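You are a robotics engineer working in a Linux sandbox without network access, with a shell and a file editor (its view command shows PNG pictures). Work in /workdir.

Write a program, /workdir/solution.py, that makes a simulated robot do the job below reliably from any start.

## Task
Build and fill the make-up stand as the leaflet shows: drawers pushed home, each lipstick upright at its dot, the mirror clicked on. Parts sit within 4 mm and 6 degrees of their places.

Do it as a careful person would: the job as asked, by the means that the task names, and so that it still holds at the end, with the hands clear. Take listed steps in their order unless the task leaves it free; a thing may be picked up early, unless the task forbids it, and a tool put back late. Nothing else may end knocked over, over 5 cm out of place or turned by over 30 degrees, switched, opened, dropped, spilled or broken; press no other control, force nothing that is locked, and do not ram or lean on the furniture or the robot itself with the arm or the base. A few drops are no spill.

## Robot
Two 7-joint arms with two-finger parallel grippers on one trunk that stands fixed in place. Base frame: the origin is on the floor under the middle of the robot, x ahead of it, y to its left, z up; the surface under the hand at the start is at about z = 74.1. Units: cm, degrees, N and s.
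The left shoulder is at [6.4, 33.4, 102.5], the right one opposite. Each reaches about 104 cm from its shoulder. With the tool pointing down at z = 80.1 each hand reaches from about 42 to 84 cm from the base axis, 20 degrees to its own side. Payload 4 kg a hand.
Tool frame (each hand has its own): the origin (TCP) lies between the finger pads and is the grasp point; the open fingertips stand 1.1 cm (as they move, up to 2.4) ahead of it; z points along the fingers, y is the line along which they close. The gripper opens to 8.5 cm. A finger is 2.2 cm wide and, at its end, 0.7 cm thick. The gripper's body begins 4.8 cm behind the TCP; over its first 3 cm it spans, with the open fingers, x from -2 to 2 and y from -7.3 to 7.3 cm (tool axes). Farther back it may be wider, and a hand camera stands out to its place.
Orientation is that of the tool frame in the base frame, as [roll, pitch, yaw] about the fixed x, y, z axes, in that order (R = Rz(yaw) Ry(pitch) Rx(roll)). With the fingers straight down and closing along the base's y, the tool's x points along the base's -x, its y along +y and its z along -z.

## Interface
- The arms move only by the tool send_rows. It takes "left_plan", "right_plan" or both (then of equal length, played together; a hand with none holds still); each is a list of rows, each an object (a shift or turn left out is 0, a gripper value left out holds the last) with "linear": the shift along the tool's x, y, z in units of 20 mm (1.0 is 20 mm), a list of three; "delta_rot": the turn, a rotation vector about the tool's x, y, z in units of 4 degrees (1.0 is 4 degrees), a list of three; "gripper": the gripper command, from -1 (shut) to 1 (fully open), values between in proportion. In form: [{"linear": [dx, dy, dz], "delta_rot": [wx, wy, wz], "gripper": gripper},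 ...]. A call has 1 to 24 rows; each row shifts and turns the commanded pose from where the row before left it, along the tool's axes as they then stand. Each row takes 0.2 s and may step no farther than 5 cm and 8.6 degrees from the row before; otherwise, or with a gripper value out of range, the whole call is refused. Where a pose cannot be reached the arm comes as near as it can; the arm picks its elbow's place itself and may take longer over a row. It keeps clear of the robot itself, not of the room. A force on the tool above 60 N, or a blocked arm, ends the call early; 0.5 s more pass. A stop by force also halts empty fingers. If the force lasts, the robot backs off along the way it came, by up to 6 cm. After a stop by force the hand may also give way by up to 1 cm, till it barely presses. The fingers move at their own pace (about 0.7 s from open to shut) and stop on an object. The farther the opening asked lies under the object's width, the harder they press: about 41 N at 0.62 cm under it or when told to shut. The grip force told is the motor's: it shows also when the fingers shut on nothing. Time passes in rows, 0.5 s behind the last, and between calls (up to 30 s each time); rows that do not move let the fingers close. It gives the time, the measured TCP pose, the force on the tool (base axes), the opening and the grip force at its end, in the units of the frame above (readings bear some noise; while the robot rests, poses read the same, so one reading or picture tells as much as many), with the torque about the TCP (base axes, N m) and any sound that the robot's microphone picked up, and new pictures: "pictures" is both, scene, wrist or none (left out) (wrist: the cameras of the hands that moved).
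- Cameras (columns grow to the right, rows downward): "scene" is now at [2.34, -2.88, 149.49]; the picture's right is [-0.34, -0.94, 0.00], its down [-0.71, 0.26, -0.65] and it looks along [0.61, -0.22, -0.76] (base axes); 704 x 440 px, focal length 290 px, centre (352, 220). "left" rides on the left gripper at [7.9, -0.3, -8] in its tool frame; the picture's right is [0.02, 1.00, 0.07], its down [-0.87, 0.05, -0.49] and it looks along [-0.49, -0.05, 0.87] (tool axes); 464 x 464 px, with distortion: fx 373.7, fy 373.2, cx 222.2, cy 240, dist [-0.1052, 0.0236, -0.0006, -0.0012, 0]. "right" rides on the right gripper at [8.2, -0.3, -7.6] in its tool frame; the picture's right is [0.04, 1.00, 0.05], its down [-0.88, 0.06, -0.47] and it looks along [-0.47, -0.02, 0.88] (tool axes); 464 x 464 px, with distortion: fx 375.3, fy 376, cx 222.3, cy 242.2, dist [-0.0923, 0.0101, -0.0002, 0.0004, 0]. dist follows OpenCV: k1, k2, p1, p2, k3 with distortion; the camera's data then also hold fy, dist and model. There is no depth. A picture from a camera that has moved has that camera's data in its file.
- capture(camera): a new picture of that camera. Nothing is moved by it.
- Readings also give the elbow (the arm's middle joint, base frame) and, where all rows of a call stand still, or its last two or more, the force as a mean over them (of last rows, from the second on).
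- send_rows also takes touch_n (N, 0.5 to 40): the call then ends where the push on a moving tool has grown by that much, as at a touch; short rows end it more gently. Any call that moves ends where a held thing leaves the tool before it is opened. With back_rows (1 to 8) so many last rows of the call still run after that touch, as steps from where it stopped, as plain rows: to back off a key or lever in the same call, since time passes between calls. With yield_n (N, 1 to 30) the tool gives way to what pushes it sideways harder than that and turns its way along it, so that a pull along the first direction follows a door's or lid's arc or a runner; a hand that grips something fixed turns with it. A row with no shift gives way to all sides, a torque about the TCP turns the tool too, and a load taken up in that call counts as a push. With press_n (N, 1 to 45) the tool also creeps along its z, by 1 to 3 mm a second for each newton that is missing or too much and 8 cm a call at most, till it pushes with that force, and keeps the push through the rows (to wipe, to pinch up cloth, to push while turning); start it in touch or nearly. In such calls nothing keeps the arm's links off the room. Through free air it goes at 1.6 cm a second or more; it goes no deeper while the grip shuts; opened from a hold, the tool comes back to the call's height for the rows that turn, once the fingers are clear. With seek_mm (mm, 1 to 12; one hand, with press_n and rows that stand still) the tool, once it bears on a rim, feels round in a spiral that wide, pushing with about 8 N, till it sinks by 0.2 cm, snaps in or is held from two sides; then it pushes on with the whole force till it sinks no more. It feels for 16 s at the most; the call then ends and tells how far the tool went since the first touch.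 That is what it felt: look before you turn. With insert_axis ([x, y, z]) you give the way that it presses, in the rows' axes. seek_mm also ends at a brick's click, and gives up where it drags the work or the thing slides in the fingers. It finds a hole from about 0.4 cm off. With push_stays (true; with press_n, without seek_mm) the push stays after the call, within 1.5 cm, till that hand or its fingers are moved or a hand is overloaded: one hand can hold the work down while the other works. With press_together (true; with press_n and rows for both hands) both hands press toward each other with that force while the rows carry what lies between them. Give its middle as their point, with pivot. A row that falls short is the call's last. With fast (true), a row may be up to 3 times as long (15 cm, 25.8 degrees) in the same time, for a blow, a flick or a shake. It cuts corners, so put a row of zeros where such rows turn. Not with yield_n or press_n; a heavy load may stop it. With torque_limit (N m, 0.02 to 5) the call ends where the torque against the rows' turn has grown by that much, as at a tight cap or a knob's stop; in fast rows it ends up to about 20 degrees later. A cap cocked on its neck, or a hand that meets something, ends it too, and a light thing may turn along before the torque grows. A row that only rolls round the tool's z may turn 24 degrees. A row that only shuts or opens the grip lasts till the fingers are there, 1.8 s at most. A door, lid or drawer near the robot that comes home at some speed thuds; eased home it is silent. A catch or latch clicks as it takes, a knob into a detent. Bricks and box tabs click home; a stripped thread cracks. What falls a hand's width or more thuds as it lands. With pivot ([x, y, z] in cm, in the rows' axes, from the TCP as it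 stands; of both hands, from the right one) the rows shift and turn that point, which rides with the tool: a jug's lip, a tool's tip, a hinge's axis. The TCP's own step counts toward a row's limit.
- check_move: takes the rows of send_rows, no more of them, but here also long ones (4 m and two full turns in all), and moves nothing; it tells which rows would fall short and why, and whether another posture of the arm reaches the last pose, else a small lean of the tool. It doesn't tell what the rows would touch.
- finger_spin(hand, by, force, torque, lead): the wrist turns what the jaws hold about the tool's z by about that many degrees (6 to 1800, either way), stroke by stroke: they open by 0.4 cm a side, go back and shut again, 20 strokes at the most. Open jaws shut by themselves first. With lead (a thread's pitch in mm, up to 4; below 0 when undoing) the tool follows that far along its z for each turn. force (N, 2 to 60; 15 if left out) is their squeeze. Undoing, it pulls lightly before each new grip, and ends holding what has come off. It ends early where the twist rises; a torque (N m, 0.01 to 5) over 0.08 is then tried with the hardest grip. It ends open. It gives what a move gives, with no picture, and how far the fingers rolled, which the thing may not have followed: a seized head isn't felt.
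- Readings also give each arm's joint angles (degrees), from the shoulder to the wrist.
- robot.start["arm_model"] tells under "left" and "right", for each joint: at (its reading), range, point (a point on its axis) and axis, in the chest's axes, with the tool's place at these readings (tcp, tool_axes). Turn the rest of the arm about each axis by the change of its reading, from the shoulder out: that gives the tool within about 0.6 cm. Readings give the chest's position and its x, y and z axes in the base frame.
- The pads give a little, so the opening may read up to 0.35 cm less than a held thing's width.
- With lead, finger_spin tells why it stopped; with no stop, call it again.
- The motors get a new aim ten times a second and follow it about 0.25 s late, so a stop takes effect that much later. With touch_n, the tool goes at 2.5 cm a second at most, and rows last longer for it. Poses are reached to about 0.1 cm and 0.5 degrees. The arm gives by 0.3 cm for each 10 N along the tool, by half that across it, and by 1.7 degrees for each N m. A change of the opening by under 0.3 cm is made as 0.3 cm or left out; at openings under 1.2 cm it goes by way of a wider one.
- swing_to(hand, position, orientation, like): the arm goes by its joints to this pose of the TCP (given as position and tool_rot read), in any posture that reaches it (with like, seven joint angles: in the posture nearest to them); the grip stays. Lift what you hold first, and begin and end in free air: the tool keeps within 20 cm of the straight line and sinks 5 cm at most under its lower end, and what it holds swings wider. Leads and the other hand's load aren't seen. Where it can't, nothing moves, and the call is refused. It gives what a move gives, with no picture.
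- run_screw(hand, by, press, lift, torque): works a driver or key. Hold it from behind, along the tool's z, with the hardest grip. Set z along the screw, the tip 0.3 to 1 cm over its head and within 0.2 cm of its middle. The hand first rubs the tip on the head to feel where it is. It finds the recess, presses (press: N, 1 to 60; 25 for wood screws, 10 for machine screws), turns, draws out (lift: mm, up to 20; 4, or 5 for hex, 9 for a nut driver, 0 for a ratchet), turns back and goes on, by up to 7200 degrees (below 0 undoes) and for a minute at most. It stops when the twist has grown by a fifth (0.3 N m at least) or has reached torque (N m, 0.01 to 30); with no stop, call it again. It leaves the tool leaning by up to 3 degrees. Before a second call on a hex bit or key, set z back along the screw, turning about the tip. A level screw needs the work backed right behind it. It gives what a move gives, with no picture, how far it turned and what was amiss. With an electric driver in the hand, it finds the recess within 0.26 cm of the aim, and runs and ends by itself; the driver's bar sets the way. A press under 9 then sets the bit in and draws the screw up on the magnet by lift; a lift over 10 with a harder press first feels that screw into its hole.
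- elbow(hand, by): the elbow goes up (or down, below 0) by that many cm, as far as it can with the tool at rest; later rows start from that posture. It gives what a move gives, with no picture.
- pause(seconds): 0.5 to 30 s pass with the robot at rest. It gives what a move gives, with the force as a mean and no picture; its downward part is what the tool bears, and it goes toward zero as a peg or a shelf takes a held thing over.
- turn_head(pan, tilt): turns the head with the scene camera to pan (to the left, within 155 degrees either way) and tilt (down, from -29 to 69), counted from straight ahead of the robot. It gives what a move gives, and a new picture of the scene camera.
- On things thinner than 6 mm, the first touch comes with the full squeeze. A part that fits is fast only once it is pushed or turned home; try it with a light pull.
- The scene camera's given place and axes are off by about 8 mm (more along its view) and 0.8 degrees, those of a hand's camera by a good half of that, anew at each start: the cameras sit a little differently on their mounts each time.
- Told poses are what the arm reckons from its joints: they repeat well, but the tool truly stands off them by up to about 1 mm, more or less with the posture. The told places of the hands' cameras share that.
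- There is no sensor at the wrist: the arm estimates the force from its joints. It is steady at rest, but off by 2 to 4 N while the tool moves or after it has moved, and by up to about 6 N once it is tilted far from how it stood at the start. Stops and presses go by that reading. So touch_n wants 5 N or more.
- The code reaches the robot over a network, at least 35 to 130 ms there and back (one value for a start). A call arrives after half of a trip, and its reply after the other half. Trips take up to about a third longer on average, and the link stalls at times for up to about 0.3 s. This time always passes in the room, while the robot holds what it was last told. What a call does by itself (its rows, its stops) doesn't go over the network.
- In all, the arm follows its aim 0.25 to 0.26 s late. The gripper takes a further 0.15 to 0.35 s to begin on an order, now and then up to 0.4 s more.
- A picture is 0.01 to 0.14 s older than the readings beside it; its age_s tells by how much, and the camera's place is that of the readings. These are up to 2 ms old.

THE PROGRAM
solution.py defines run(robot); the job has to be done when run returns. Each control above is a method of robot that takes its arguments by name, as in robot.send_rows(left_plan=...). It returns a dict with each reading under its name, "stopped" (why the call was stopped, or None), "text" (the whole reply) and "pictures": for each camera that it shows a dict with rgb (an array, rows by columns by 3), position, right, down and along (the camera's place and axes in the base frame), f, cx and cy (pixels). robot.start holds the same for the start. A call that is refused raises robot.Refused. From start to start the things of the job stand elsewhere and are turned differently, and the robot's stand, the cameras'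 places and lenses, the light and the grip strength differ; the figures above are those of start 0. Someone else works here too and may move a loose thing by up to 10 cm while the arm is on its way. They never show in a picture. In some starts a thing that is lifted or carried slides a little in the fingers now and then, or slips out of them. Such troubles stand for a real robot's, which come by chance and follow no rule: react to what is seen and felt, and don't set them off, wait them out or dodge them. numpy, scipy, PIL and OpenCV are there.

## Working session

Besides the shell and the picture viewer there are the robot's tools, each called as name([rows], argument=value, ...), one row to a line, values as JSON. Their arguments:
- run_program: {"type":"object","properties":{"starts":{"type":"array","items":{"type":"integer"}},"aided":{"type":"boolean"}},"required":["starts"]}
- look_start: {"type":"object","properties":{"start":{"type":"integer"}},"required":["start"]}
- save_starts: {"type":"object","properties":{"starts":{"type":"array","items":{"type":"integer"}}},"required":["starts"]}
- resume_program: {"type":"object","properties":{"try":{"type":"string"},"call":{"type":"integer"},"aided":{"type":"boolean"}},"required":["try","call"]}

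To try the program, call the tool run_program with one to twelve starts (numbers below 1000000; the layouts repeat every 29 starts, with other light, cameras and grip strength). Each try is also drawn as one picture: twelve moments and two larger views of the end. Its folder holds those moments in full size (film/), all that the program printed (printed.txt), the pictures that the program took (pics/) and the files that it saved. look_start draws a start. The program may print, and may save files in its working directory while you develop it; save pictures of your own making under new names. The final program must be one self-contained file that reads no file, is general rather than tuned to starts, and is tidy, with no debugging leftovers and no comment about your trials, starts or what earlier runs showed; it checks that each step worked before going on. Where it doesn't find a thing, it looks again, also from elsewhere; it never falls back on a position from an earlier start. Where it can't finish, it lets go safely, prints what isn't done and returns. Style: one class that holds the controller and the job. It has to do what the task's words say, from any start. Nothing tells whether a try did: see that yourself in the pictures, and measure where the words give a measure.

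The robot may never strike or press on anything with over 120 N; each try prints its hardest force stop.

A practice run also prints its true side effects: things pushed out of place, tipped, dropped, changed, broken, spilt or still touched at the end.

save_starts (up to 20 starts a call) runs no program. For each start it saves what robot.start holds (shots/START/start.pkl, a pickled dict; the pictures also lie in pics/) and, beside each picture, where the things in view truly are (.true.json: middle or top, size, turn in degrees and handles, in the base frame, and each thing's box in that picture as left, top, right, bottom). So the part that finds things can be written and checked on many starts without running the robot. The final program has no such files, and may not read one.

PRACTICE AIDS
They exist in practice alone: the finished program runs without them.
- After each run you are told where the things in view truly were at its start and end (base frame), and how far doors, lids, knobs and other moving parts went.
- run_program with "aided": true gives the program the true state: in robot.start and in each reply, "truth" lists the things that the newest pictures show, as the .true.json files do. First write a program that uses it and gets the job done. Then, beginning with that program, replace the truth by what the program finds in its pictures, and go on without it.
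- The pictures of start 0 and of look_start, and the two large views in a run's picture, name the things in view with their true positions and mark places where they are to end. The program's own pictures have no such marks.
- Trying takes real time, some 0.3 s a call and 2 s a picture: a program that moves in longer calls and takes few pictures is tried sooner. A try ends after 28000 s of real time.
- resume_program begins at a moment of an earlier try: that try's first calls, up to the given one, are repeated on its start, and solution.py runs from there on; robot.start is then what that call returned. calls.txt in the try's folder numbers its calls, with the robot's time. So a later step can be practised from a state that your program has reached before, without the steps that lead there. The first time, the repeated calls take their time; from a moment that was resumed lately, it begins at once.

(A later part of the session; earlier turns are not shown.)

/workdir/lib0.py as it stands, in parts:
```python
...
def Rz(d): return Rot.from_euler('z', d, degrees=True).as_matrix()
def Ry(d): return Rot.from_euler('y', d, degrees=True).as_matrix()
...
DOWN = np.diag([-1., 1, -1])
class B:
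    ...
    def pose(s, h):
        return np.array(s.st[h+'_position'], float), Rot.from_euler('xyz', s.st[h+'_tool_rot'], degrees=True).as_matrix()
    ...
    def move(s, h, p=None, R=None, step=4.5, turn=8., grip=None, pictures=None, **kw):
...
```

```bash
cd /workdir && ls runs/004_start1 runs/004_start1/*/ && cut -c1-400 runs/004_start1/printed.txt && cat runs/004_start1/calls.txt | cut -c1-200
cat > mont.py <<'EOF'
import sys, cv2, numpy as np
# usage: mont.py out cols scale rot files...
out, cols, sc, rot = sys.argv[1], int(sys.argv[2]), float(sys.argv[3]), int(sys.argv[4])
ims=[]
for f in sys.argv[5:]:
    im=cv2.imread(f)
    if rot and 'scene' not in f: im=im[::-1,::-1].copy()
    im=cv2.resize(im,None,fx=sc,fy=sc,interpolation=cv2.INTER_CUBIC if sc>1 else cv2.INTER_AREA)
    cv2.putText(im,f.split('/')[-1][:-4],(5,18),0,.6,(0,255,255),2)
    ims.append(im)
H=max(i.shape[0] for i in ims);W=max(i.shape[1] for i in ims)
ims=[cv2.copyMakeBorder(i,0,H-i.shape[0],0,W-i.shape[1],0) for i in ims]
while len(ims)%cols: ims.append(np.zeros_like(ims[0]))
cv2.imwrite(out,np.vstack([np.hstack(ims[i:i+cols]) for i in range(0,len(ims),cols)]))
EOF
python mont.py v/a.jpg 3 1.4 1 $(ls runs/004_start1/pics/*left.png | tail -6)
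```

```text
runs/004_start1:
calls.txt
film
film.png
pics
printed.txt
solution.py

runs/004_start1/film/:
00_0s.png
01_0s.png
02_6s.png
03_6s.png
04_6s.png
05_12s.png
06_12s.png
07_18s.png
08_18s.png
09_18s.png
10_18s.png
11_18s.png

runs/004_start1/pics/:
000_left.json
000_left.png
000_right.json
000_right.png
000_scene.json
000_scene.png
003_scene.json
003_scene.png
004_left.json
004_left.png
005_left.json
005_left.png
007_left.json
007_left.png
008_left.json
008_left.png
009_left.json
009_left.png
010_left.json
010_left.png
011_left.json
011_left.png
[{'name': 'make-up stand base', 'centre': [69.8, -5.7, 74.9], 'size': [25.9, 14.7, 1.4], 'yaw': -92.0, 'tilt': 0, 'foot_top_z': [74.2, 75.6]}, {'name': 'upright panel', 'centre': [64.9, 32.9, 78.2], 'size': [0.8, 11.8, 7.2], 'yaw': 95.0, 'tilt': 0, 'foot_top_z': [74.6, 81.8]}, {'name': 'upright panel', 'centre': [65.2, 29.0, 78.2], 'size': [0.8, 11.8, 7.2], 'yaw': 95.0, 'tilt': 0, 'foot_top_z': [7
move right [ 40. -45. 110.] err [ 0.05  0.15 -0.02] [-0.   0.  -0.1] [-75.6, 32.7, -94.8, 88.0, 32.6, 94.3, 162.5] [-1.1, 1.0, 0.9] 8.53 2.5
move left [ 40.  45. 110.] err [-0.1   0.05 -0.01] [ 0.2 -0.2  0. ] [-76.7, 22.4, -81.3, 88.2, 21.9, 88.1, 175.5] [-0.9, -0.3, -1.1] 8.53 5.0
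time_s: 6.1
left_position: [39.95, 44.99, 109.93]
left_tool_rot: [180.0, 0.0, 179.9]
left_wrist_force: [-0.9, -1.7, 1.5]
left_torque: [0.16, -0.02, -0.04]
left_opening: 8.53
left_gripper_force: 0.0
left_joint angles: [-76.1, 22.4, -80.8, 88.2, 22.0, 88.1, 175.3]
left_elbow: [8.7, 48.2, 141.59]
right_position: [40.07, -44.87, 109.97]
right_tool_rot: [180.0, 0.0, 179.9]
right_wrist_force: [-0.4, 0.0, 2.0]
right_torque: [-0.01, -0.1, 0.02]
right_opening: 8.53
right_gripper_force: 0.1
right_joint angles: [-75.6, 32.7, -94.8, 88.0, 32.7, 94.2, 162.5]
right_elbow: [10.3, -54.8, 138.2]
chest position: [0.02, 0.0, 102.49]
chest axes: [[1.0, 0.0, 0.0], [0.0, 1.0, 0.0], [0.0, 0.0, 1.0]]
head pan, tilt: [0.0, 45.0]
[{'name': 'make-up stand base', 'centre': [69.8, -5.7, 74.9], 'size': [25.9, 14.7, 1.4], 'yaw': -92.0, 'tilt': 0, 'foot_top_z': [74.2, 75.6]}, {'name': 'upright panel', 'centre': [64.9, 32.9, 78.2], 'size': [0.8, 11.8, 7.2], 'yaw': 95.0, 'tilt': 0, 'foot_top_z': [74.6, 81.8]}, {'name': 'upright panel', 'centre': [65.2, 29.0, 78.2], 'size': [0.8, 11.8, 7.2], 'yaw': 95.0, 'tilt': 0, 'foot_top_z': [7
move left [ 58.   8. 100.] err [ 0.04  0.01 -0.25] [0.07 0.1  0.07] [6.2, 28.5, -46.7, 107.8, 83.1, 48.7, 77.7] [-1.1, -0.4, 0.5] 8.53 9.8
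move left [ 70.  17. 102.] err [-0.1  -0.08  0.02] [-0.16  0.1   0.14] [-8.3, 33.3, -45.5, 94.6, 76.8, 39.9, 102.0] [-1.0, 0.3, 1.8] 8.53 12.0
move left [ 70.   8. 102.] err [ 0.05  0.06 -0.06] [-0.33  0.2   0.07] [5.0, 37.8, -43.5, 86.3, 76.6, 48.7, 98.8] [-0.8, 0.7, 0.8] 8.53 13.0
move left [ 70.   0. 102.] err [ 0.1  -0.07  0.12] [ 0.02  0.1  -0.28] [15.3, 43.3, -43.7, 76.1, 77.0, 56.5, 98.0] [-0.1, -0.9, 1.4] 8.53 14.0
move left [70.  0. 94.] err [ 0.02  0.1  -0.01] [ 0.4 -0.2  0. ] [16.9, 47.4, -37.9, 83.4, 86.3, 49.5, 85.1] [-1.2, -0.9, 2.4] 8.53 15.7
move left [70.  8. 94.] err [-0.07 -0.05  0.01] [ 0.01 -0.1   0.21] [7.4, 43.0, -38.6, 93.0, 90.0, 43.9, 83.0] [-1.3, 0.4, -0.1] 8.53 16.7
move left [70. 17. 95.] err [0.01 0.04 0.06] [-0.16 -0.1   0.14] [-3.6, 37.5, -37.5, 100.5, 92.0, 34.7, 84.7] [-1.9, -1.4, 1.9] 8.53 17.9
time_s: 17.9
left_position: [70.01, 17.04, 95.06]
left_tool_rot: [179.7, 45.1, 179.8]
left_wrist_force: [-1.9, -1.4, 1.9]
left_torque: [-0.05, 0.19, 0.22]
left_opening: 8.53
left_gripper_force: 0.0
left_joint angles: [-3.6, 37.5, -37.5, 100.5, 92.0, 34.7, 84.7]
left_elbow: [31.19, 35.28, 136.1]
right_position: [40.07, -44.88, 109.97]
right_tool_rot: [179.9, 0.0, 179.9]
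right_wrist_force: [-0.2, -0.5, 0.6]
right_torque: [0.06, -0.17, 0.05]
right_opening: 8.53
right_gripper_force: 0.1
right_joint angles: [-75.6, 32.7, -94.8, 88.0, 32.7, 94.3, 162.5]
right_elbow: [10.41, -54.8, 138.21]
left joints allow a turn about the tool's z of: [90.0, -260.0]
chest position: [0.02, 0.0, 102.49]
chest axes: [[1.0, 0.0, 0.0], [0.0, 1.0, 0.0], [0.0, 0.0, 1.0]]
head pan, tilt: [0.0, 45.0]
[{'name': 'make-up stand base', 'centre': [69.8, -5.7, 74.9], 'size': [25.9, 14.7, 1.4], 'yaw': -92.0, 'tilt': 0, 'foot_top_z': [74.2, 75.6]}, {'name': 'upright panel', 'centre': [64.9, 32.9, 78.2], 'size': [0.8, 11.8, 7.2], 'yaw': 95.0, 'tilt': 0, 'foot_top_z': [74.6, 81.8]}, {'name': 'upright panel', 'centre': [65.2, 29.0, 78.2], 'size': [0.8, 11.8, 7.2], 'yaw': 95.0, 'tilt': 0, 'foot_top_z': [7
1 2.5 s send_rows
2 5.0 s send_rows
3 6.1 s turn_head
4 9.8 s send_rows
5 12.0 s send_rows
6 13.0 s send_rows
7 14.0 s send_rows
8 15.7 s send_rows
9 16.7 s send_rows
10 17.9 s send_rows
```

View /workdir/v/a.jpg

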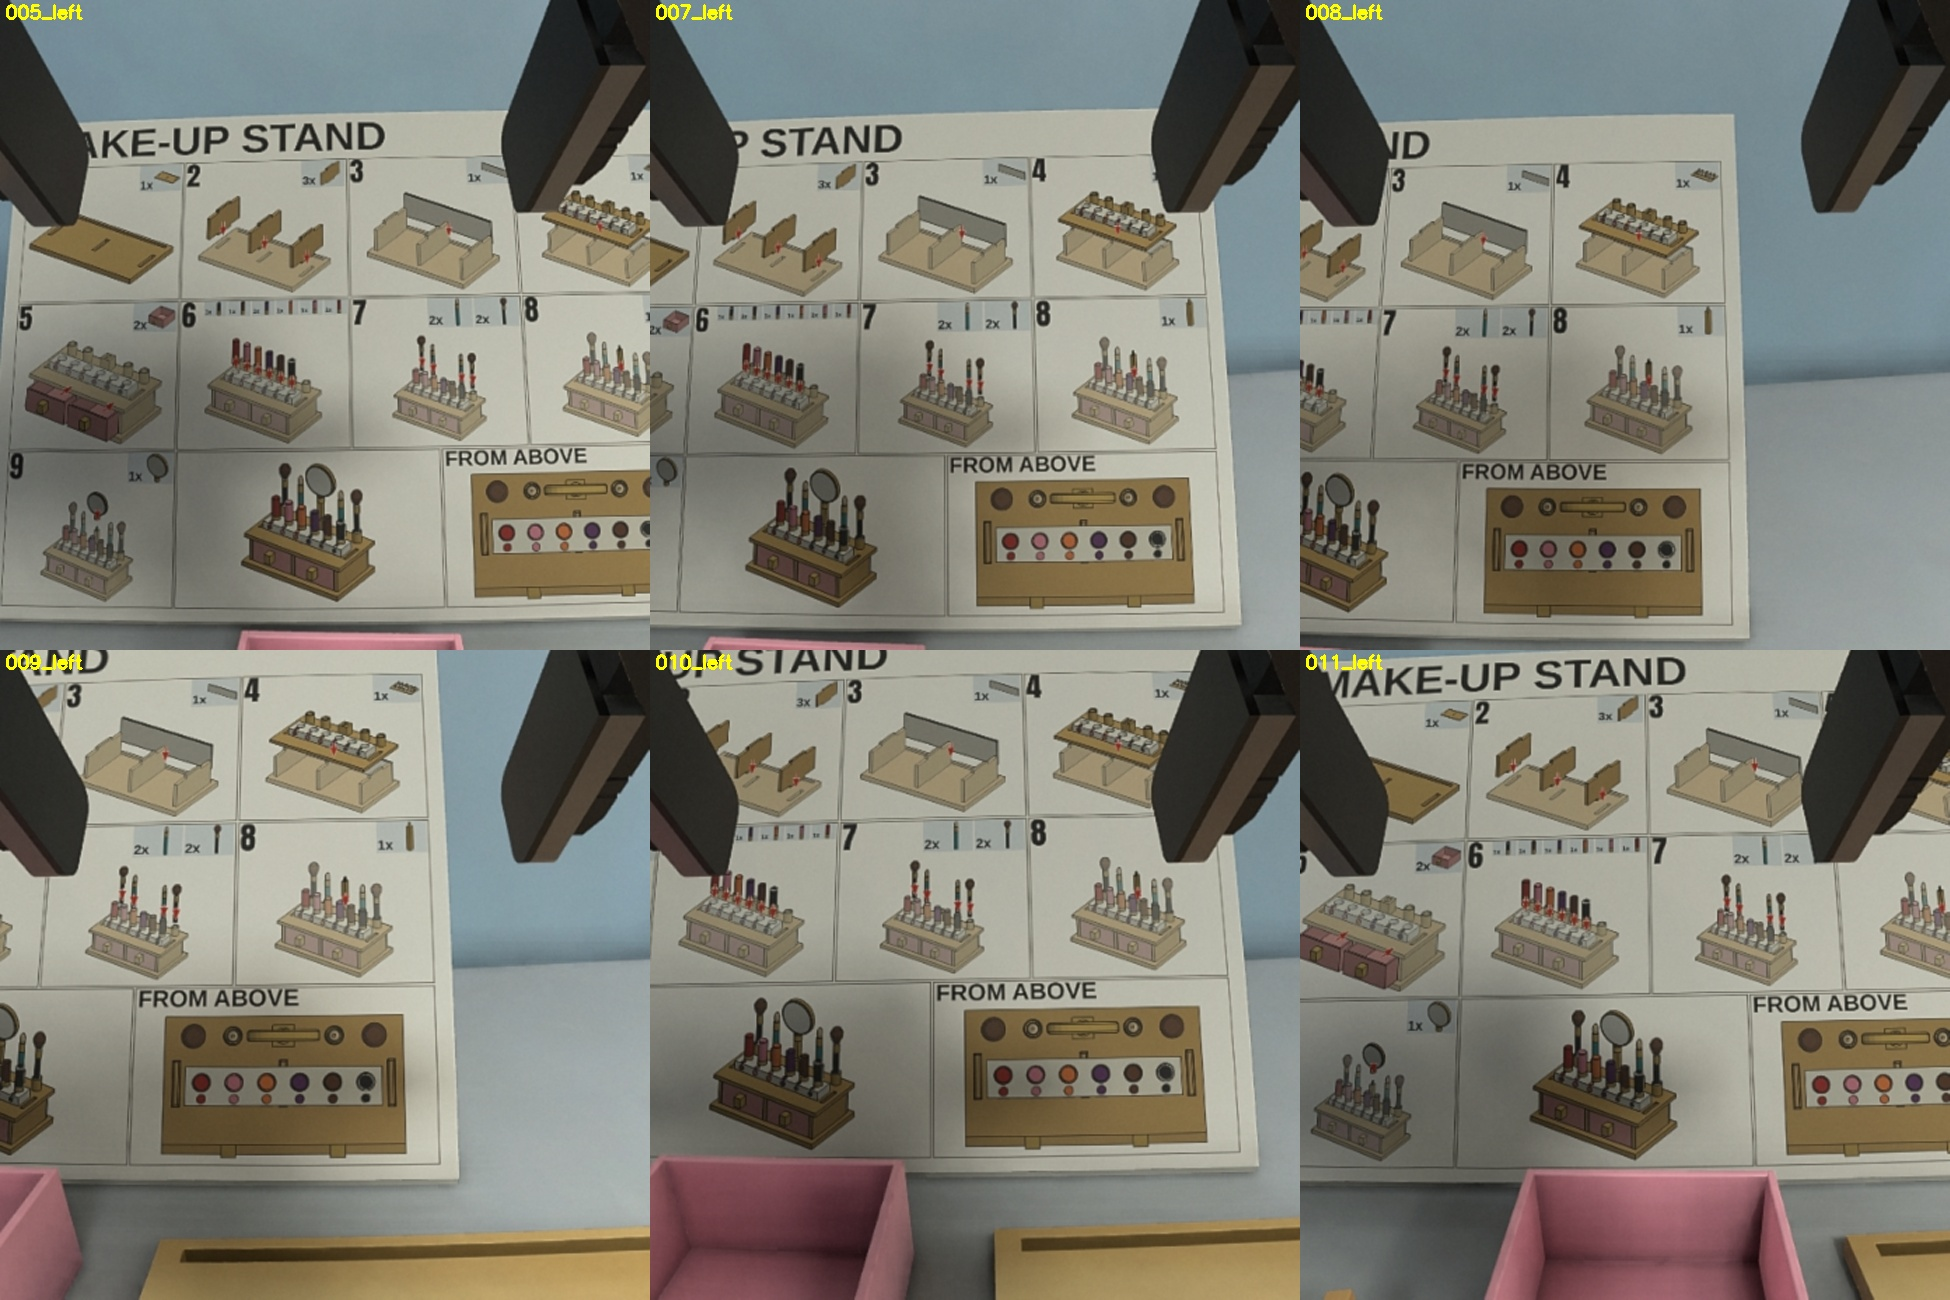

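```bash
cd /workdir && cat >> lib0.py <<'EOF'
    def camtool(s, h):
        c = s.r.start['pictures'][h]
        st = s.st; s.st = s.r.start; p, R = s.pose(h); s.st = st
        C = np.array([c['right'], c['down'], c['along']]).T
        return R.T@(c['position']-p), R.T@C
    def look(s, h, tgt, dist, az=0, tilt=0, grip=None):
        """tilt: tool pitch forward (deg); camera looks 29 deg more forward"""
        t, C = s.camtool(h)
        R = Rz(az)@Ry(-tilt)@DOWN
        d = R@C@np.array([0,-0.15,1]); d/=np.linalg.norm(d)
        p = np.array(tgt)-d*dist-R@t
        return s.move(h, p, R, pictures='wrist', grip=grip)
EOF
cat > e1.py <<'EOF'
def run(robot):
    b = B(robot)
    # right: deck, brushes
    b.look('right', [83.6,-39.2,76], 30, 20, -10)
    b.look('right', [83.6,-39.2,76], 20, 20, 15)
    b.look('right', [81.6,-32,76], 17, 20, -10)
    b.look('right', [86,-46,76], 17, 20, -10)
    b.look('right', [87,-38,76], 17, 20, -15)
    b.move('right', [65,-35,100], DOWN)
    b.look('right', [50,-34,80], 30, 0, -20)
    b.look('right', [50,-34,80], 24, 0, 30)
    b.look('right', [50,-36,79], 18, 0, 30)
    b.move('right', [45,-30,100], DOWN)
    b.look('right', [69.8,-5.7,75], 28, 0, -25)
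    b.look('right', [69.8,-12,75], 17, 0, -25)
    b.move('right', [45,-40,105], DOWN)
    b.look('left', [65,31,78], 28, 0, -25)
    b.look('left', [65,31,78], 22, 0, 25)
    b.move('left', [55,20,100], DOWN)
    b.look('left', [65,27,78], 22, 60, 25)
    b.look('left', [65,27,78], 20, 90, 20)
    b.move('left', [55,15,100], DOWN)
    b.look('left', [56,15,79], 20, 0, 25)
    b.look('left', [56,15,79], 22, -60, 20)
    b.look('left', [56,15,79], 22, 60, 20)
    b.move('left', [50,5,100], DOWN)
    b.look('left', [52,0.7,77], 22, 40, 20)
    b.look('left', [52,0.7,77], 22, -40, 10)
    b.move('left', [60,10,100], DOWN)
    R = Ry(-45)@DOWN
    for p in ([81,18,102],[81,8,102],[81,-2,102],[80,-2,95],[80,8,95],[80,20,95],[79,20,89],[79,10,89],[79,0,89]):
        r = b.move('left', p, R, pictures='wrist')
EOF
cat lib0.py e1.py > solution.py
```

```text
(no output)
```

run_program(starts=[1], aided=true)

```text
start 1: the program ran to its end; ended at 67 s after 35 calls; force stops 0; side effects: none; picture: runs/005_start1/film.png
truly, at the start (base frame, cm): make-up stand base middle [69.8, -5.7, 74.9], turned -92.0 degrees; upright panel middle [64.9, 32.9, 78.2], turned 95.0 degrees; upright panel middle [65.2, 29.0, 78.2], turned 95.0 degrees; upright panel middle [65.6, 25.0, 78.2], turned 95.0 degrees; white back panel middle [64.5, 36.8, 77.8], turned -175.0 degrees; pink drawer middle [52.1, 0.7, 76.9], turned -50.0 degrees; pink drawer middle [71.2, 16.4, 76.9], turned -94.0 degrees; top deck middle [83.6, -39.2, 76.0], turned -69.0 degrees; ruby lipstick middle [54.0, -24.8, 77.8], turned -98.0 degrees; rose lipstick middle [62.4, -23.1, 77.8], turned 103.0 degrees; coral lipstick middle [67.6, -47.4, 77.8], turned -131.0 degrees; plum lipstick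 middle [60.4, -46.2, 77.8], turned -131.0 degrees; cocoa lipstick middle [54.3, -13.8, 77.8], turned -64.0 degrees; onyx lipstick middle [59.5, -32.4, 77.8], turned -111.0 degrees; black powder brush middle [48.7, -26.3, 81.2], turned -79.0 degrees; teal shadow brush middle [49.9, -30.5, 80.4], turned 128.0 degrees
truly, at the end (base frame, cm): make-up stand base middle [69.8, -5.7, 74.9], turned -92.0 degrees; upright panel middle [64.9, 32.9, 78.2], turned 95.0 degrees; upright panel middle [65.2, 29.0, 78.2], turned 95.0 degrees; upright panel middle [65.6, 25.0, 78.2], turned 95.0 degrees; white back panel middle [64.5, 36.8, 77.8], turned -175.0 degrees; pink drawer middle [52.1, 0.7, 76.9], turned -50.0 degrees; pink drawer middle [71.2, 16.4, 76.9], turned -94.0 degrees; top deck middle [83.6, -39.2, 76.0], turned -69.0 degrees; ruby lipstick middle [54.0, -24.8, 77.8], turned -98.0 degrees; rose lipstick middle [62.4, -23.1, 77.8], turned 103.0 degrees; coral lipstick middle [67.6, -47.4, 77.8], turned -131.0 degrees; plum lipstick middle [60.4, -46.2, 77.8], turned -131.0 degrees; cocoa lipstick middle [54.3, -13.8, 77.8], turned -64.0 degrees; onyx lipstick middle [59.5, -32.4, 77.8], turned -111.0 degrees; black powder brush middle [48.7, -26.3, 81.2], turned -79.0 degrees; teal shadow brush middle [49.9, -30.5, 80.4], turned 128.0 degrees
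-0.04  0.01 -0.06] [ 0.03  0.2  -0.19] [18.1, 48.2, 1.1, 63.5, 18.7, 75.2, 66.6] [0.7, -2.7, 2.1] 8.53 34.5
move left [ 55.  15. 100.] err [0.01 0.02 0.12] [-0.1 -0.1  0.4] [4.0, 34.1, -29.2, 72.1, 16.4, 77.8, 148.0] [0.7, -0.3, 1.1] 8.53 37.4
move left [53.05 16.21 90.64] err [-0.1  -0.01 -0.08] [-0.18  0.4  -0.18] [7.8, 25.1, -24.7, 112.6, 47.1, 30.5, 112.8] [-1.2, 0.7, 2.4] 8.53 38.9
move left [55.56 18.28 92.49] err [0.04 0.06 0.04] [-0.1 -0.3 -0. ] [-34.8, 67.4, -96.6, 97.4, 68.5, 72.9, 175.1] [-1.6, 0.1, -0.3] 8.53 41.3
move left [53.38 12.98 92.49] err [-0.07 -0.08 -0.05] [-0.1 -0.2 -0. ] [3.6, 49.2, -60.6, 83.6, 59.3, 86.0, 48.5] [1.7, -1.5, 0.4] 8.53 44.9
move left [ 50.   5. 100.] err [0.05 0.06 0.02] [0.1 0.2 0.1] [-0.8, 54.1, -82.5, 71.3, 53.4, 95.0, 110.4] [-0.1, 0.5, -1.3] 8.53 47.1
move left [48.85 -0.31 90.49] err [-0.04  0.03 -0.01] [ 0.07 -0.   -0.09] [18.9, 53.0, -60.9, 81.2, 63.6, 84.6, 53.1] [0.4, 0.5, 0.9] 8.53 48.9
move left [52.29  2.09 90.82] err [ 0.09  0.03 -0.01] [ 0.1  0.2 -0. ] [-3.6, 61.8, -82.9, 85.2, 67.4, 78.4, 140.3] [-1.3, -1.0, -0.1] 8.53 51.6
move left [ 60.  10. 100.] err [-0.16 -0.14  0.06] [ 0.1 -0.1 -0.1] [-1.0, 57.4, -76.4, 54.4, 55.9, 98.7, 127.8] [-0.6, -2.5, -1.1] 8.53 53.4
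move left [ 81.  18. 102.] err [0.01 0.02 0.08] [0.05 0.2  0.35] [-13.7, 55.6, -69.2, 71.8, 89.9, 58.1, 117.5] [-1.1, 0.3, 1.8] 8.53 55.3
move left [ 81.   8. 102.] err [ 0.07 -0.06  0.02] [ 0.04 -0.3   0.14] [-0.1, 58.2, -66.8, 63.1, 92.3, 63.4, 113.7] [-0.4, -0.6, 1.9] 8.53 56.6
move left [ 81.  -2. 102.] err [ 0.08  0.13 -0.11] [-0.28  0.   -0.28] [14.9, 62.7, -64.5, 47.1, 92.8, 68.6, 116.2] [-0.4, 0.3, 0.7] 8.53 57.9
move left [80. -2. 95.] err [-0.07 -0.09  0.18] [ 0.27 -0.1   0.07] [12.7, 65.2, -61.8, 57.1, 97.2, 64.0, 105.9] [-2.3, -1.3, 1.9] 8.53 58.9
move left [80.  8. 95.] err [ 0.04 -0.08 -0.05] [0.07 0.   0.07] [-1.1, 61.4, -63.4, 71.0, 98.1, 59.4, 103.7] [-1.1, 0.0, 1.1] 8.53 60.8
move left [80. 20. 95.] err [-0.04  0.05 -0.02] [-0.24  0.1  -0.14] [-16.8, 58.4, -65.3, 81.3, 98.4, 52.7, 106.3] [-1.0, 1.2, 0.6] 8.53 62.1
move left [79. 20. 89.] err [ 0.01  0.01 -0.01] [ 0.04 -0.1   0.14] [-16.7, 62.2, -61.8, 86.6, 107.7, 50.3, 96.5] [-1.5, -1.0, 0.6] 8.53 63.9
move left [79. 10. 89.] err [ 0.03 -0.07 -0.01] [-0.03 -0.    0.07] [-3.8, 64.4, -61.1, 78.5, 105.7, 56.6, 94.9] [-1.3, -0.5, 1.4] 8.53 65.2
move left [79.  0. 89.] err [-0.01  0.05  0.17] [-0.  0.  0.] [9.1, 67.8, -60.5, 66.1, 103.4, 61.4, 96.9] [-0.3, -0.5, 1.3] 8.53 67.1
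```

```bash
cd /workdir && P=runs/005_start1/pics; python mont.py v/a.jpg 3 1.4 1 $(ls $P/*right.png | tail -n +2 | sed 5d); python mont.py v/b.jpg 3 1.4 1 $(ls $P/*left.png | tail -n +2 | head -9); python mont.py v/c.jpg 3 1.4 1 $(ls $P/*left.png | tail -9)
```

```text
(no output)
```

View /workdir/v/a.jpg

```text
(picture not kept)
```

View /workdir/v/b.jpg

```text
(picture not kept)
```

View /workdir/v/c.jpg

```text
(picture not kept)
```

```bash
cd /workdir && head -22 runs/005_start1/printed.txt | cut -c1-260; cat > tr.py <<'EOF'
import json, pickle, numpy as np
def truth(i):
    seen={}
    for c in ['scene','left','right']:
        for t in json.load(open(f'/workdir/shots/{i}/pics/000_{c}.true.json'))['things']:
            t.pop('box',0); seen[(t['name'],tuple(t.get('centre',[])))]=t
    return list(seen.values())
if __name__=='__main__':
  names=set()
  for i in range(29):
    T=truth(i); s=f'{i:2d} '
    for t in T:
        names.add(t['name'])
        k={'make-up stand base':'B','white back panel':'W','pink drawer':'D','top deck':'T','black powder brush':'br'}.get(t['name'])
        if k=='B': s+=f"L{t['size'][0]} z{t['foot_top_z'][0]} "
        if k: s+=f"{k}({t['centre'][0]:.0f},{t['centre'][1]:.0f},{t['yaw']:.0f}) "
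    print(s)
  print(names)
EOF
python tr.py
```

```text
move right [ 84.84 -37.86  96.24] err [-15.34   5.56   3.31] [-0.75 -4.46  8.44] [-7.8, 69.2, -97.2, 22.1, 88.4, 117.5, 175.5] [-0.4, -0.5, 0.4] 8.53 4.5
move right [ 82.06 -39.23  86.77] err [-10.18   5.44  10.13] [ 0.86 16.18  7.07] [-12.0, 71.8, -99.9, 28.0, 89.9, 111.8, 175.3] [0.0, -0.7, 0.9] 8.53 5.7
move right [ 84.95 -30.36  83.42] err [-12.95  -3.39  13.18] [-0.59 -8.88  7.08] [-11.9, 72.1, -99.9, 28.0, 90.0, 111.5, 175.2] [0.4, -0.7, 2.0] 8.53 6.6
move right [ 89.35 -44.36  83.42] err [-17.25  10.51  13.04] [-0.69 -8.79  7.07] [-11.5, 73.1, -104.1, 27.6, 94.4, 112.6, 175.5] [-1.9, -0.5, 1.1] 8.53 7.4
move right [ 90.95 -36.14  83.06] err [-18.76   2.3   13.15] [ -1.07 -13.78   7.54] [-11.5, 73.3, -103.9, 27.5, 94.4, 112.4, 175.1] [-0.6, -0.2, 1.6] 8.53 8.2
move right [ 65. -35. 100.] err [ 0.   -0.06  0.  ] [ 0.3 -0.5  0. ] [-26.2, 64.1, -92.2, 53.9, 70.2, 106.2, 148.9] [-0.6, -0.1, 0.4] 8.53 9.3
move right [ 55.11 -33.17  99.65] err [0.   0.03 0.17] [-0.2  0.  -0. ] [-23.7, 59.4, -75.5, 53.9, 46.7, 114.6, 148.7] [-0.8, 0.1, 1.4] 8.53 10.5
move right [ 42.78 -33.37  92.63] err [-0.1  -0.06  0.03] [-0.05  0.5  -0.26] [-68.6, 34.4, -94.2, 137.7, 80.6, 42.8, 99.6] [0.6, 0.2, 1.0] 8.53 12.8
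move right [ 47.32 -35.57  87.72] err [ 0.05 -0.04 -0.02] [-0.15  0.2  -0.26] [-58.2, 42.9, -77.6, 135.3, 97.7, 42.7, 92.4] [0.6, 0.9, 1.5] 8.53 13.8
move right [ 45. -30. 100.] err [-0.05  0.04  0.05] [-0.3 -0.5  0.3] [-46.3, 42.9, -90.1, 98.1, 43.3, 83.6, 130.4] [0.3, 0.7, -0.4] 8.53 15.5
move right [76.4  -4.93 92.14] err [-11.67  -9.37   2.73] [-0.   -9.3   0.29] [12.2, 70.0, -48.1, 10.8, 39.7, 117.3, 157.3] [-0.5, -0.4, 1.1] 8.53 18.3
move right [ 75.31 -11.6   81.2 ] err [-10.38  -2.65  13.48] [ 0.03 -9.3   0.2 ] [13.2, 70.0, -36.6, 9.1, 29.4, 117.4, 159.0] [-0.4, -0.4, 2.2] 8.53 19.5
move right [ 45. -40. 105.] err [0.01 0.05 0.08] [0.2 0.  0. ] [-47.2, 18.9, -50.7, 90.2, 15.1, 78.0, 174.8] [0.0, -0.3, 0.7] 8.53 23.1
move left [73.45 32.4  95.6 ] err [-9.29 -5.16  3.82] [ 0.04 -7.9  -0.09] [4.3, 60.6, -2.9, 18.8, 0.8, 117.7, 174.0] [-0.4, -2.0, -1.3] 8.53 26.8
move left [60.78 32.25 91.17] err [-0.07  0.05  0.03] [ 0.1 -0.1  0. ] [-15.6, 28.0, -23.0, 105.8, 27.9, 25.2, 154.5] [-1.6, -0.1, 2.3] 8.53 29.1
move left [ 55.  20. 100.] err [ 0.08  0.02 -0.01] [-0.1 -0.3 -0.2] [-1.7, 31.9, -28.5, 75.8, 15.3, 75.9, 153.0] [-1.0, -1.1, 0.8] 8.53 30.6
move left [61.8  23.97 91.17] err [-0.03 -0.15 -0.04] [-0.17  0.2   0.27] [21.0, 39.0, -2.5, 81.6, 30.6, 60.1, 81.7] [0.3, -0.9, 0.8] 8.53 33.0
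move left [63.79 25.08 89.85] err [-0.04  0.01 -0.06] [ 0.03  0.2  -0.19] [18.1, 48.2, 1.1, 63.5, 18.7, 75.2, 66.6] [0.7, -2.7, 2.1] 8.53 34.5
move left [ 55.  15. 100.] err [0.01 0.02 0.12] [-0.1 -0.1  0.4] [4.0, 34.1, -29.2, 72.1, 16.4, 77.8, 148.0] [0.7, -0.3, 1.1] 8.53 37.4
move left [53.05 16.21 90.64] err [-0.1  -0.01 -0.08] [-0.18  0.4  -0.18] [7.8, 25.1, -24.7, 112.6, 47.1, 30.5, 112.8] [-1.2, 0.7, 2.4] 8.53 38.9
move left [55.56 18.28 92.49] err [0.04 0.06 0.04] [-0.1 -0.3 -0. ] [-34.8, 67.4, -96.6, 97.4, 68.5, 72.9, 175.1] [-1.6, 0.1, -0.3] 8.53 41.3
move left [53.38 12.98 92.49] err [-0.07 -0.08 -0.05] [-0.1 -0.2 -0. ] [3.6, 49.2, -60.6, 83.6, 59.3, 86.0, 48.5] [1.7, -1.5, 0.4] 8.53 44.9
 0 L25.4 z74.1 B(65,-16,160) W(71,31,-141) D(50,5,-121) D(72,2,-85) T(69,-50,-76) br(45,-36,147) 
 1 L25.9 z74.2 B(70,-6,-92) W(64,37,-175) D(52,1,-50) D(71,16,-94) T(84,-39,-69) br(49,-26,-79) 
 2 L25.9 z74.1 B(65,19,-78) W(58,65,-135) D(45,29,-168) D(67,42,101) T(85,-9,-178) br(48,-0,77) 
 3 L25.3 z74.1 B(72,-0,-87) W(76,50,168) D(53,8,-66) D(72,26,-13) T(74,-37,76) br(52,-12,-61) 
 4 L25.8 z73.3 B(73,-6,172) W(62,44,-169) D(48,10,-168) D(62,17,167) T(76,-40,-55) br(49,-8,79) 
 5 L25.5 z73.9 B(64,8,-163) W(62,51,-26) D(50,24,-41) D(70,33,-52) T(94,-7,-88) br(55,-20,14) 
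 6 L26.2 z74.0 B(70,15,104) W(55,66,-172) D(49,30,-77) D(66,38,-56) T(88,-17,153) br(54,-4,-117) 
 7 L25.5 z74.3 B(70,16,101) W(47,58,-157) D(50,22,18) D(64,36,-74) T(77,-13,121) br(47,-3,165) 
 8 L25.1 z73.1 B(70,9,169) W(67,54,39) D(58,31,-91) D(76,29,99) T(80,-25,70) br(48,-8,155) 
 9 L25.8 z73.8 B(85,-12,20) W(71,39,-20) D(60,10,4) D(81,17,50) T(93,-40,2) br(57,-10,69) 
10 L25.4 z74.9 B(57,-22,-174) W(71,24,169) D(50,-0,-47) D(69,-4,-85) T(77,-54,96) br(48,-36,42) 
11 L25.1 z74.8 B(70,14,115) W(58,59,156) D(48,21,176) D(69,36,-58) T(83,-26,61) br(54,-16,61) 
12 L25.9 z74.1 B(75,-17,-41) W(73,29,180) D(62,5,68) D(82,0,-102) T(86,-44,-179) br(55,-37,-37) 
13 L26.2 z74.2 B(70,-14,-31) W(79,32,-4) D(70,7,179) D(87,8,171) T(70,-54,2) br(53,-28,151) 
14 L26.3 z73.5 B(56,2,-20) W(71,44,-11) D(47,24,-97) D(71,17,-164) T(85,-16,123) br(42,-19,159) 
15 L24.5 z73.7 B(65,-20,-21) W(82,17,120) D(56,-1,-115) D(83,-3,-134) T(72,-59,-85) br(41,-41,-59) 
16 L25.4 z73.6 B(61,-10,24) W(58,35,163) D(46,12,-92) D(66,12,-102) T(80,-43,-168) br(42,-29,-134) 
17 L24.7 z74.7 B(64,-4,-26) W(77,42,169) D(66,19,-108) D(81,16,-92) T(74,-38,-87) br(43,-30,-95) 
18 L25.5 z74.0 B(72,5,117) W(65,47,-13) D(56,24,-103) D(75,28,-97) T(88,-18,-136) br(59,-18,-162) 
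19 L25.2 z73.8 B(64,-20,-103) W(75,27,142) D(57,8,-19) D(75,2,-106) T(88,-40,-159) br(46,-27,113) 
20 L24.7 z74.6 B(57,2,-152) W(52,48,29) D(46,19,-123) D(63,22,95) T(82,-13,17) br(46,-17,127) 
21 L25.7 z74.8 B(69,9,15) W(61,51,-177) D(50,27,4) D(70,25,-78) T(95,-8,98) br(60,-16,-160) 
22 L26.3 z73.5 B(58,-10,-30) W(67,36,171) D(59,8,-88) D(74,7,170) T(72,-38,159) br(42,-31,49) 
23 L24.5 z73.3 B(71,-4,88) W(75,41,174) D(58,17,-106) D(79,18,-102) T(83,-34,-82) br(54,-24,-60) 
24 L24.4 z73.4 B(54,15,-175) W(58,61,-147) D(46,31,-102) D(63,33,-72) T(79,-14,90) br(45,-4,77) 
25 L25.4 z74.2 B(61,19,139) W(62,67,-153) D(46,40,-70) D(62,42,-83) T(93,-7,119) br(55,-2,-99) 
26 L24.7 z73.6 B(64,17,-62) W(55,65,43) D(46,39,22) D(62,44,-80) T(92,5,171) br(49,2,138) 
27 L24.9 z73.0 B(71,4,58) W(67,49,175) D(55,25,-82) D(72,26,-92) T(86,-23,-70) br(52,-19,-54) 
28 L25.0 z74.8 B(49,13,-154) W(56,59,-153) D(44,26,111) D(69,30,-102) T(84,-3,-113) br(49,-1,-49) 
{'teal shadow brush', 'black powder brush', 'white back panel', 'onyx lipstick', 'pink drawer', 'plum lipstick', 'upright panel', 'ruby lipstick', 'cocoa lipstick', 'make-up stand base', 'coral lipstick', 'rose lipstick', 'top deck'}
```

```bash
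cd /workdir && python - <<'EOF'
import pickle,numpy as np
from scipy.spatial.transform import Rotation as Rot
np.set_printoptions(precision=2,suppress=True,linewidth=200)
for i in (0,5):
  s=pickle.load(open(f'shots/{i}/start.pkl','rb'))
  for h in ('left','right'):
    m=s['arm_model'][h]; P=np.array(m['point']+[m['tcp']]);A=np.array(m['axis']);T=np.array(m['tool_axes']).T
    for j in range(7):
        R=Rot.from_rotvec(-A[j]*m['at'][j],degrees=True).as_matrix()
        P[j+1:]=(P[j+1:]-P[j])@R.T+P[j];A[j+1:]=A[j+1:]@R.T;T=R@T
    print(h,P.tolist().__len__(),np.round(P,2).tolist(),np.round(A).astype(int).tolist(),np.round(T,2).tolist(), s['chest position'])
EOF
cat > e1.py <<'EOF'
def run(robot):
    b = B(robot)
    import time, os; print(os.cpu_count(), os.getcwd())
    t=time.time(); a=np.random.rand(3000000); [np.sin(a) for i in range(10)]; print('cpu',time.time()-t)
    def show(tag): print(tag, b.st['time_s'], b.st['left_position'], b.st['left_tool_rot'], b.st['left_wrist_force'], b.st['left_opening'], b.st['left_gripper_force'])
    b.move('left', [50,10,100], Rz(90)@DOWN)
    for k in range(2):
        b.st = robot.send_rows(left_plan=[{}]); show('zero')
    for d in (.02,.02,.02,.02,-.02,-.02,-.02,-.02,.1,-.1):
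        b.st = robot.send_rows(left_plan=[{'linear':[d/2,0,0]}]); show(d)
    b.st = robot.pause(seconds=3); show('pause')
    r = robot.check_move(left_plan=[{'linear':[0,-25,0]}]); print({k:v for k,v in r.items()})
    r = robot.check_move(left_plan=[{'linear':[0,1,0]}]); print({k:v for k,v in r.items()})
    D=[]
    b.move('left', [55,10,100], Rz(90)@DOWN)
    b.st=robot.swing_to(hand='right', position=[55,-22,105], orientation=list(Rot.from_matrix(Rz(90)@Ry(-61)@DOWN).as_euler('xyz',degrees=True))); print(b.st['text'][-400:])
    for yaw in (90,180,270):
        for g in (1,-0.3,-1):
            b.move('left', [55,10,100], Rz(yaw)@DOWN, grip=g)
            b.st=robot.send_rows(left_plan=[{'gripper':g}]); show(g)
            r=robot.capture(camera='right'); D.append((b.st,r))
    print(r.keys(), r['text'])
    pickle.dump(D,open('hand.pkl','wb'))
EOF
cat lib0.py e1.py > solution.py; python -c "
import time,numpy as np
t=time.time(); a=np.random.rand(3000000); [np.sin(a) for i in range(10)]; print('cpu',time.time()-t)"
```

```text
left 8 [[6.0, 33.0, -12.84], [6.0, 33.53, 0.0], [6.01, 34.18, 21.04], [6.01, 33.54, 42.08], [6.01, 32.9, 62.92], [6.01, 32.88, 73.52], [6.02, 32.86, 90.26], [6.03, 32.86, 104.47]] [[0, 0, -1], [0, 1, 0], [0, 0, 1], [0, 1, 0], [0, 0, 1], [0, 1, 0], [0, 0, 1]] [[-1.0, 0.0, -0.0], [-0.0, -1.0, 0.0], [-0.0, 0.0, 1.0]] [0.0, 0.0, 102.47]
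right 8 [[6.0, -33.0, -12.84], [6.0, -33.54, -0.0], [6.0, -34.17, 21.04], [6.0, -33.54, 42.08], [6.0, -32.89, 62.92], [6.0, -32.88, 73.51], [6.0, -32.87, 90.26], [6.01, -32.87, 104.46]] [[0, 0, 1], [0, 1, 0], [0, 0, -1], [0, 1, 0], [0, 0, -1], [0, 1, 0], [0, 0, -1]] [[-1.0, 0.0, 0.0], [-0.0, -1.0, 0.0], [0.0, 0.0, 1.0]] [0.0, 0.0, 102.47]
left 8 [[6.0, 33.0, -12.84], [6.0, 33.54, 0.0], [6.0, 34.18, 21.04], [6.0, 33.54, 42.08], [6.01, 32.9, 62.92], [6.01, 32.88, 73.52], [6.02, 32.87, 90.26], [6.02, 32.86, 104.47]] [[0, 0, -1], [0, 1, 0], [0, 0, 1], [0, 1, 0], [0, 0, 1], [0, 1, 0], [0, 0, 1]] [[-1.0, 0.0, 0.0], [-0.0, -1.0, -0.0], [0.0, -0.0, 1.0]] [-0.01, 0.01, 102.49]
right 8 [[6.0, -33.0, -12.84], [6.0, -33.54, 0.0], [6.01, -34.18, 21.04], [6.0, -33.53, 42.08], [6.01, -32.89, 62.93], [6.01, -32.88, 73.51], [6.01, -32.86, 90.26], [6.02, -32.86, 104.46]] [[0, 0, 1], [0, 1, 0], [0, 0, -1], [0, 1, 0], [0, 0, -1], [0, 1, 0], [0, 0, -1]] [[-1.0, 0.0, 0.0], [-0.0, -1.0, 0.0], [0.0, 0.0, 1.0]] [-0.01, 0.01, 102.49]
cpu 0.5563464164733887
```

run_program(starts=[1])

```text
start 1: the program ran to its end; ended at 51 s after 45 calls; force stops 0; side effects: none; picture: runs/006_start1/film.png
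truly, at the start (base frame, cm): make-up stand base middle [69.8, -5.7, 74.9], turned -92.0 degrees; upright panel middle [64.9, 32.9, 78.2], turned 95.0 degrees; upright panel middle [65.2, 29.0, 78.2], turned 95.0 degrees; upright panel middle [65.6, 25.0, 78.2], turned 95.0 degrees; white back panel middle [64.5, 36.8, 77.8], turned -175.0 degrees; pink drawer middle [52.1, 0.7, 76.9], turned -50.0 degrees; pink drawer middle [71.2, 16.4, 76.9], turned -94.0 degrees; top deck middle [83.6, -39.2, 76.0], turned -69.0 degrees; ruby lipstick middle [54.0, -24.8, 77.8], turned -98.0 degrees; rose lipstick middle [62.4, -23.1, 77.8], turned 103.0 degrees; coral lipstick middle [67.6, -47.4, 77.8], turned -131.0 degrees; plum lipstick middle [60.4, -46.2, 77.8], turned -131.0 degrees; cocoa lipstick middle [54.3, -13.8, 77.8], turned -64.0 degrees; onyx lipstick middle [59.5, -32.4, 77.8], turned -111.0 degrees; black powder brush middle [48.7, -26.3, 81.2], turned -79.0 degrees; teal shadow brush middle [49.9, -30.5, 80.4], turned 128.0 degrees
truly, at the end (base frame, cm): make-up stand base middle [69.8, -5.7, 74.9], turned -92.0 degrees; upright panel middle [64.9, 32.9, 78.2], turned 95.0 degrees; upright panel middle [65.2, 29.0, 78.2], turned 95.0 degrees; upright panel middle [65.6, 25.0, 78.2], turned 95.0 degrees; white back panel middle [64.5, 36.8, 77.8], turned -175.0 degrees; pink drawer middle [52.1, 0.7, 76.9], turned -50.0 degrees; pink drawer middle [71.2, 16.4, 76.9], turned -94.0 degrees; top deck middle [83.6, -39.2, 76.0], turned -69.0 degrees; ruby lipstick middle [54.0, -24.8, 77.8], turned -98.0 degrees; rose lipstick middle [62.4, -23.1, 77.8], turned 103.0 degrees; coral lipstick middle [67.6, -47.4, 77.8], turned -131.0 degrees; plum lipstick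 middle [60.4, -46.2, 77.8], turned -131.0 degrees; cocoa lipstick middle [54.3, -13.8, 77.8], turned -64.0 degrees; onyx lipstick middle [59.5, -32.4, 77.8], turned -111.0 degrees; black powder brush middle [48.7, -26.3, 81.2], turned -79.0 degrees; teal shadow brush middle [49.9, -30.5, 80.4], turned 128.0 degrees
02  0.   -0.04] [-0.1 -0.1 -0.1] [16.1, 35.1, -16.9, 67.7, 9.9, 78.7, 57.8] [-0.6, -1.0, 0.5] 8.53 17.8
22.05, 104.99]
right_tool_rot: [-179.6, 60.9, -89.6]
right_wrist_force: [-2.3, 0.2, 1.4]
right_torque: [-0.3, -0.11, -0.52]
right_opening: 8.53
right_gripper_force: 0.1
right_joint angles: [-18.6, 36.1, -0.5, 85.5, -55.9, 88.6, -53.9]
right_elbow: [29.31, -41.39, 136.51]
chest position: [0.02, 0.0, 102.49]
chest axes: [[1.0, 0.0, 0.0], [0.0, 1.0, 0.0], [0.0, 0.0, 1.0]]
head pan, tilt: [-6.0, 52.5]
move left [ 55.  10. 100.] err [ 0.02 -0.03  0.08] [ 0.   0.4 -0.1] [15.7, 34.9, -17.1, 67.8, 9.6, 78.5, 58.1] [-0.6, -1.7, 1.2] 8.53 29.2
1 29.9 [55.04, 10.01, 100.07] [180.0, -0.4, -89.9] [-0.5, -1.7, 1.1] 8.53 0.1
move left [ 55.  10. 100.] err [ 0.    0.01 -0.03] [-0.2 -0.2  0.5] [16.1, 35.2, -17.1, 67.4, 10.0, 79.0, 58.3] [-0.1, -1.2, 0.0] 2.92 31.3
-0.3 32.1 [55.0, 10.01, 99.98] [179.8, 0.2, -90.5] [-0.1, -1.2, 0.1] 2.92 0.1
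move left [ 55.  10. 100.] err [ 0.    0.01 -0.01] [-0.2 -0.2 -0. ] [16.1, 35.2, -16.9, 67.4, 9.9, 79.0, 57.9] [0.0, -1.2, 0.1] 0.0 33.5
-1 34.3 [55.0, 10.01, 99.98] [179.8, 0.2, -90.0] [0.0, -1.2, 0.2] 0.0 29.2
move left [ 55.  10. 100.] err [-0.02 -0.02 -0.04] [-0.5  0.3 -0.5] [26.7, 33.3, 3.4, 69.0, -2.3, 77.3, -23.8] [1.1, 0.1, 0.4] 8.53 37.4
1 38.1 [54.98, 9.98, 99.98] [179.5, -0.3, 0.2] [1.0, 0.1, 0.4] 8.53 0.0
move left [ 55.  10. 100.] err [ 0.02  0.03 -0.03] [ 0.1 -0.2 -0.3] [26.8, 33.9, 3.5, 67.9, -2.0, 78.5, -23.8] [-0.3, -1.0, 0.5] 2.92 39.5
-0.3 40.3 [55.02, 10.03, 99.99] [-179.9, 0.2, 0.3] [-0.2, -1.1, 0.6] 2.92 0.0
move left [ 55.  10. 100.] err [ 0.01  0.03 -0.01] [-0.   0.3  0.2] [26.9, 33.5, 3.4, 68.6, -1.8, 77.7, -23.5] [-0.8, 0.0, -0.9] 0.0 41.6
-1 42.5 [55.01, 10.03, 99.99] [180.0, -0.3, -0.2] [-0.8, -0.1, -1.0] 0.0 29.7
move left [ 55.  10. 100.] err [ 0.   -0.08  0.  ] [-0.  -0.   0.1] [37.8, 34.6, 23.8, 68.7, -13.4, 79.3, -105.2] [0.6, -0.7, 0.3] 8.53 45.5
1 46.3 [55.0, 9.95, 99.99] [180.0, 0.0, 89.9] [0.1, -1.8, 1.0] 8.53 0.1
move left [ 55.  10. 100.] err [ 0.01  0.06 -0.01] [-0.   0.1  0.1] [37.7, 34.6, 23.8, 68.9, -13.4, 79.2, -105.1] [0.1, 0.0, -0.5] 3.0 47.7
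-0.3 48.4 [55.01, 10.06, 99.99] [180.0, -0.1, 89.9] [0.0, -0.3, -0.4] 3.0 0.0
move left [ 55.  10. 100.] err [ 0.01 -0.05 -0.02] [-0.   0.1  0.1] [37.8, 34.6, 23.8, 68.8, -13.4, 79.2, -105.2] [-1.3, 0.2, -0.3] 0.0 49.8
-1 50.6 [55.01, 9.96, 99.98] [180.0, -0.1, 89.9] [-1.3, 0.3, -0.4] 0.0 31.6
dict_keys(['stopped', 'text', 'taken', 'pictures']) taken
```

```bash
cd /workdir && head -19 runs/006_start1/printed.txt | cut -c1-600; ls runs/006_start1; python mont.py v/a.jpg 3 1.0 1 $(ls runs/006_start1/pics/*right.png | tail -9)
```

```text
2 /workdir/runs/006_start1
cpu 0.5481925010681152
move left [ 50.  10. 100.] err [ 0.04  0.04 -0.06] [ 0.1 -0.1 -0.2] [16.7, 28.9, -17.8, 78.3, 9.0, 74.2, 55.0] [-0.7, -1.0, 1.8] 8.53 3.7
zero 4.5 [50.03, 10.07, 99.92] [180.0, 0.1, -89.9] [-1.1, -1.0, 1.8] 8.53 0.1
zero 5.3 [50.03, 10.07, 99.94] [-179.9, 0.1, -89.9] [-1.1, -0.9, 1.9] 8.53 0.1
0.02 6.0 [50.03, 10.07, 99.93] [-179.9, 0.1, -89.9] [-1.1, -1.1, 1.8] 8.53 0.0
0.02 6.8 [50.0, 9.94, 99.94] [-179.9, 0.1, -89.9] [-1.3, -0.6, 1.5] 8.53 0.1
0.02 7.6 [50.0, 9.95, 99.92] [180.0, 0.1, -89.9] [-1.4, -0.4, 1.6] 8.53 0.1
0.02 8.4 [50.0, 9.95, 99.93] [-179.9, 0.1, -89.9] [-1.3, -0.4, 1.5] 8.53 0.1
-0.02 9.2 [50.0, 9.95, 99.93] [-179.9, 0.1, -89.9] [-1.3, -0.4, 1.6] 8.53 0.0
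-0.02 9.9 [50.0, 9.95, 99.93] [-179.9, 0.1, -89.9] [-1.3, -0.5, 1.6] 8.53 0.1
-0.02 10.7 [50.0, 9.95, 99.93] [-179.9, 0.1, -89.9] [-1.4, -0.5, 1.6] 8.53 0.0
-0.02 11.5 [50.02, 10.07, 99.92] [180.0, 0.1, -89.9] [-1.5, -1.7, 0.3] 8.53 0.0
0.1 12.3 [50.0, 9.9, 99.97] [-179.9, 0.1, -89.9] [-1.4, -0.8, -0.5] 8.53 0.1
-0.1 13.1 [50.03, 10.03, 99.93] [180.0, 0.1, -89.9] [-0.2, -0.2, -0.5] 8.53 0.0
pause 16.6 [50.03, 10.02, 99.94] [-179.9, 0.1, -89.9] [-0.2, -0.4, -0.4] 8.53 0.0
{'stopped': None, 'text': 'left hand would fall short: row 1 (row 1: joint 4 at its end (1 is at the shoulder); short by 30.1 cm and 0.0 degrees; no clear posture reaches the last pose from here)', 'left hand would fall short': 'row 1 (row 1: joint 4 at its end (1 is at the shoulder); short by 30.1 cm and 0.0 degrees; no clear posture reaches the last pose from here)', 'pictures': {}}
{'stopped': None, 'text': 'every row is in reach', 'every row is in reach': '', 'pictures': {}}
move left [ 55.  10. 100.] err [-0.02  0.   -0.04] [-0.1 -0.1 -0.1] [16.1, 35.1, -16.9, 67.7, 9.9, 78.7, 57.8] [-0.6, -1.0, 0.5] 8.53 17.8
calls.txt
film
film.png
hand.pkl
pics
printed.txt
solution.py
```

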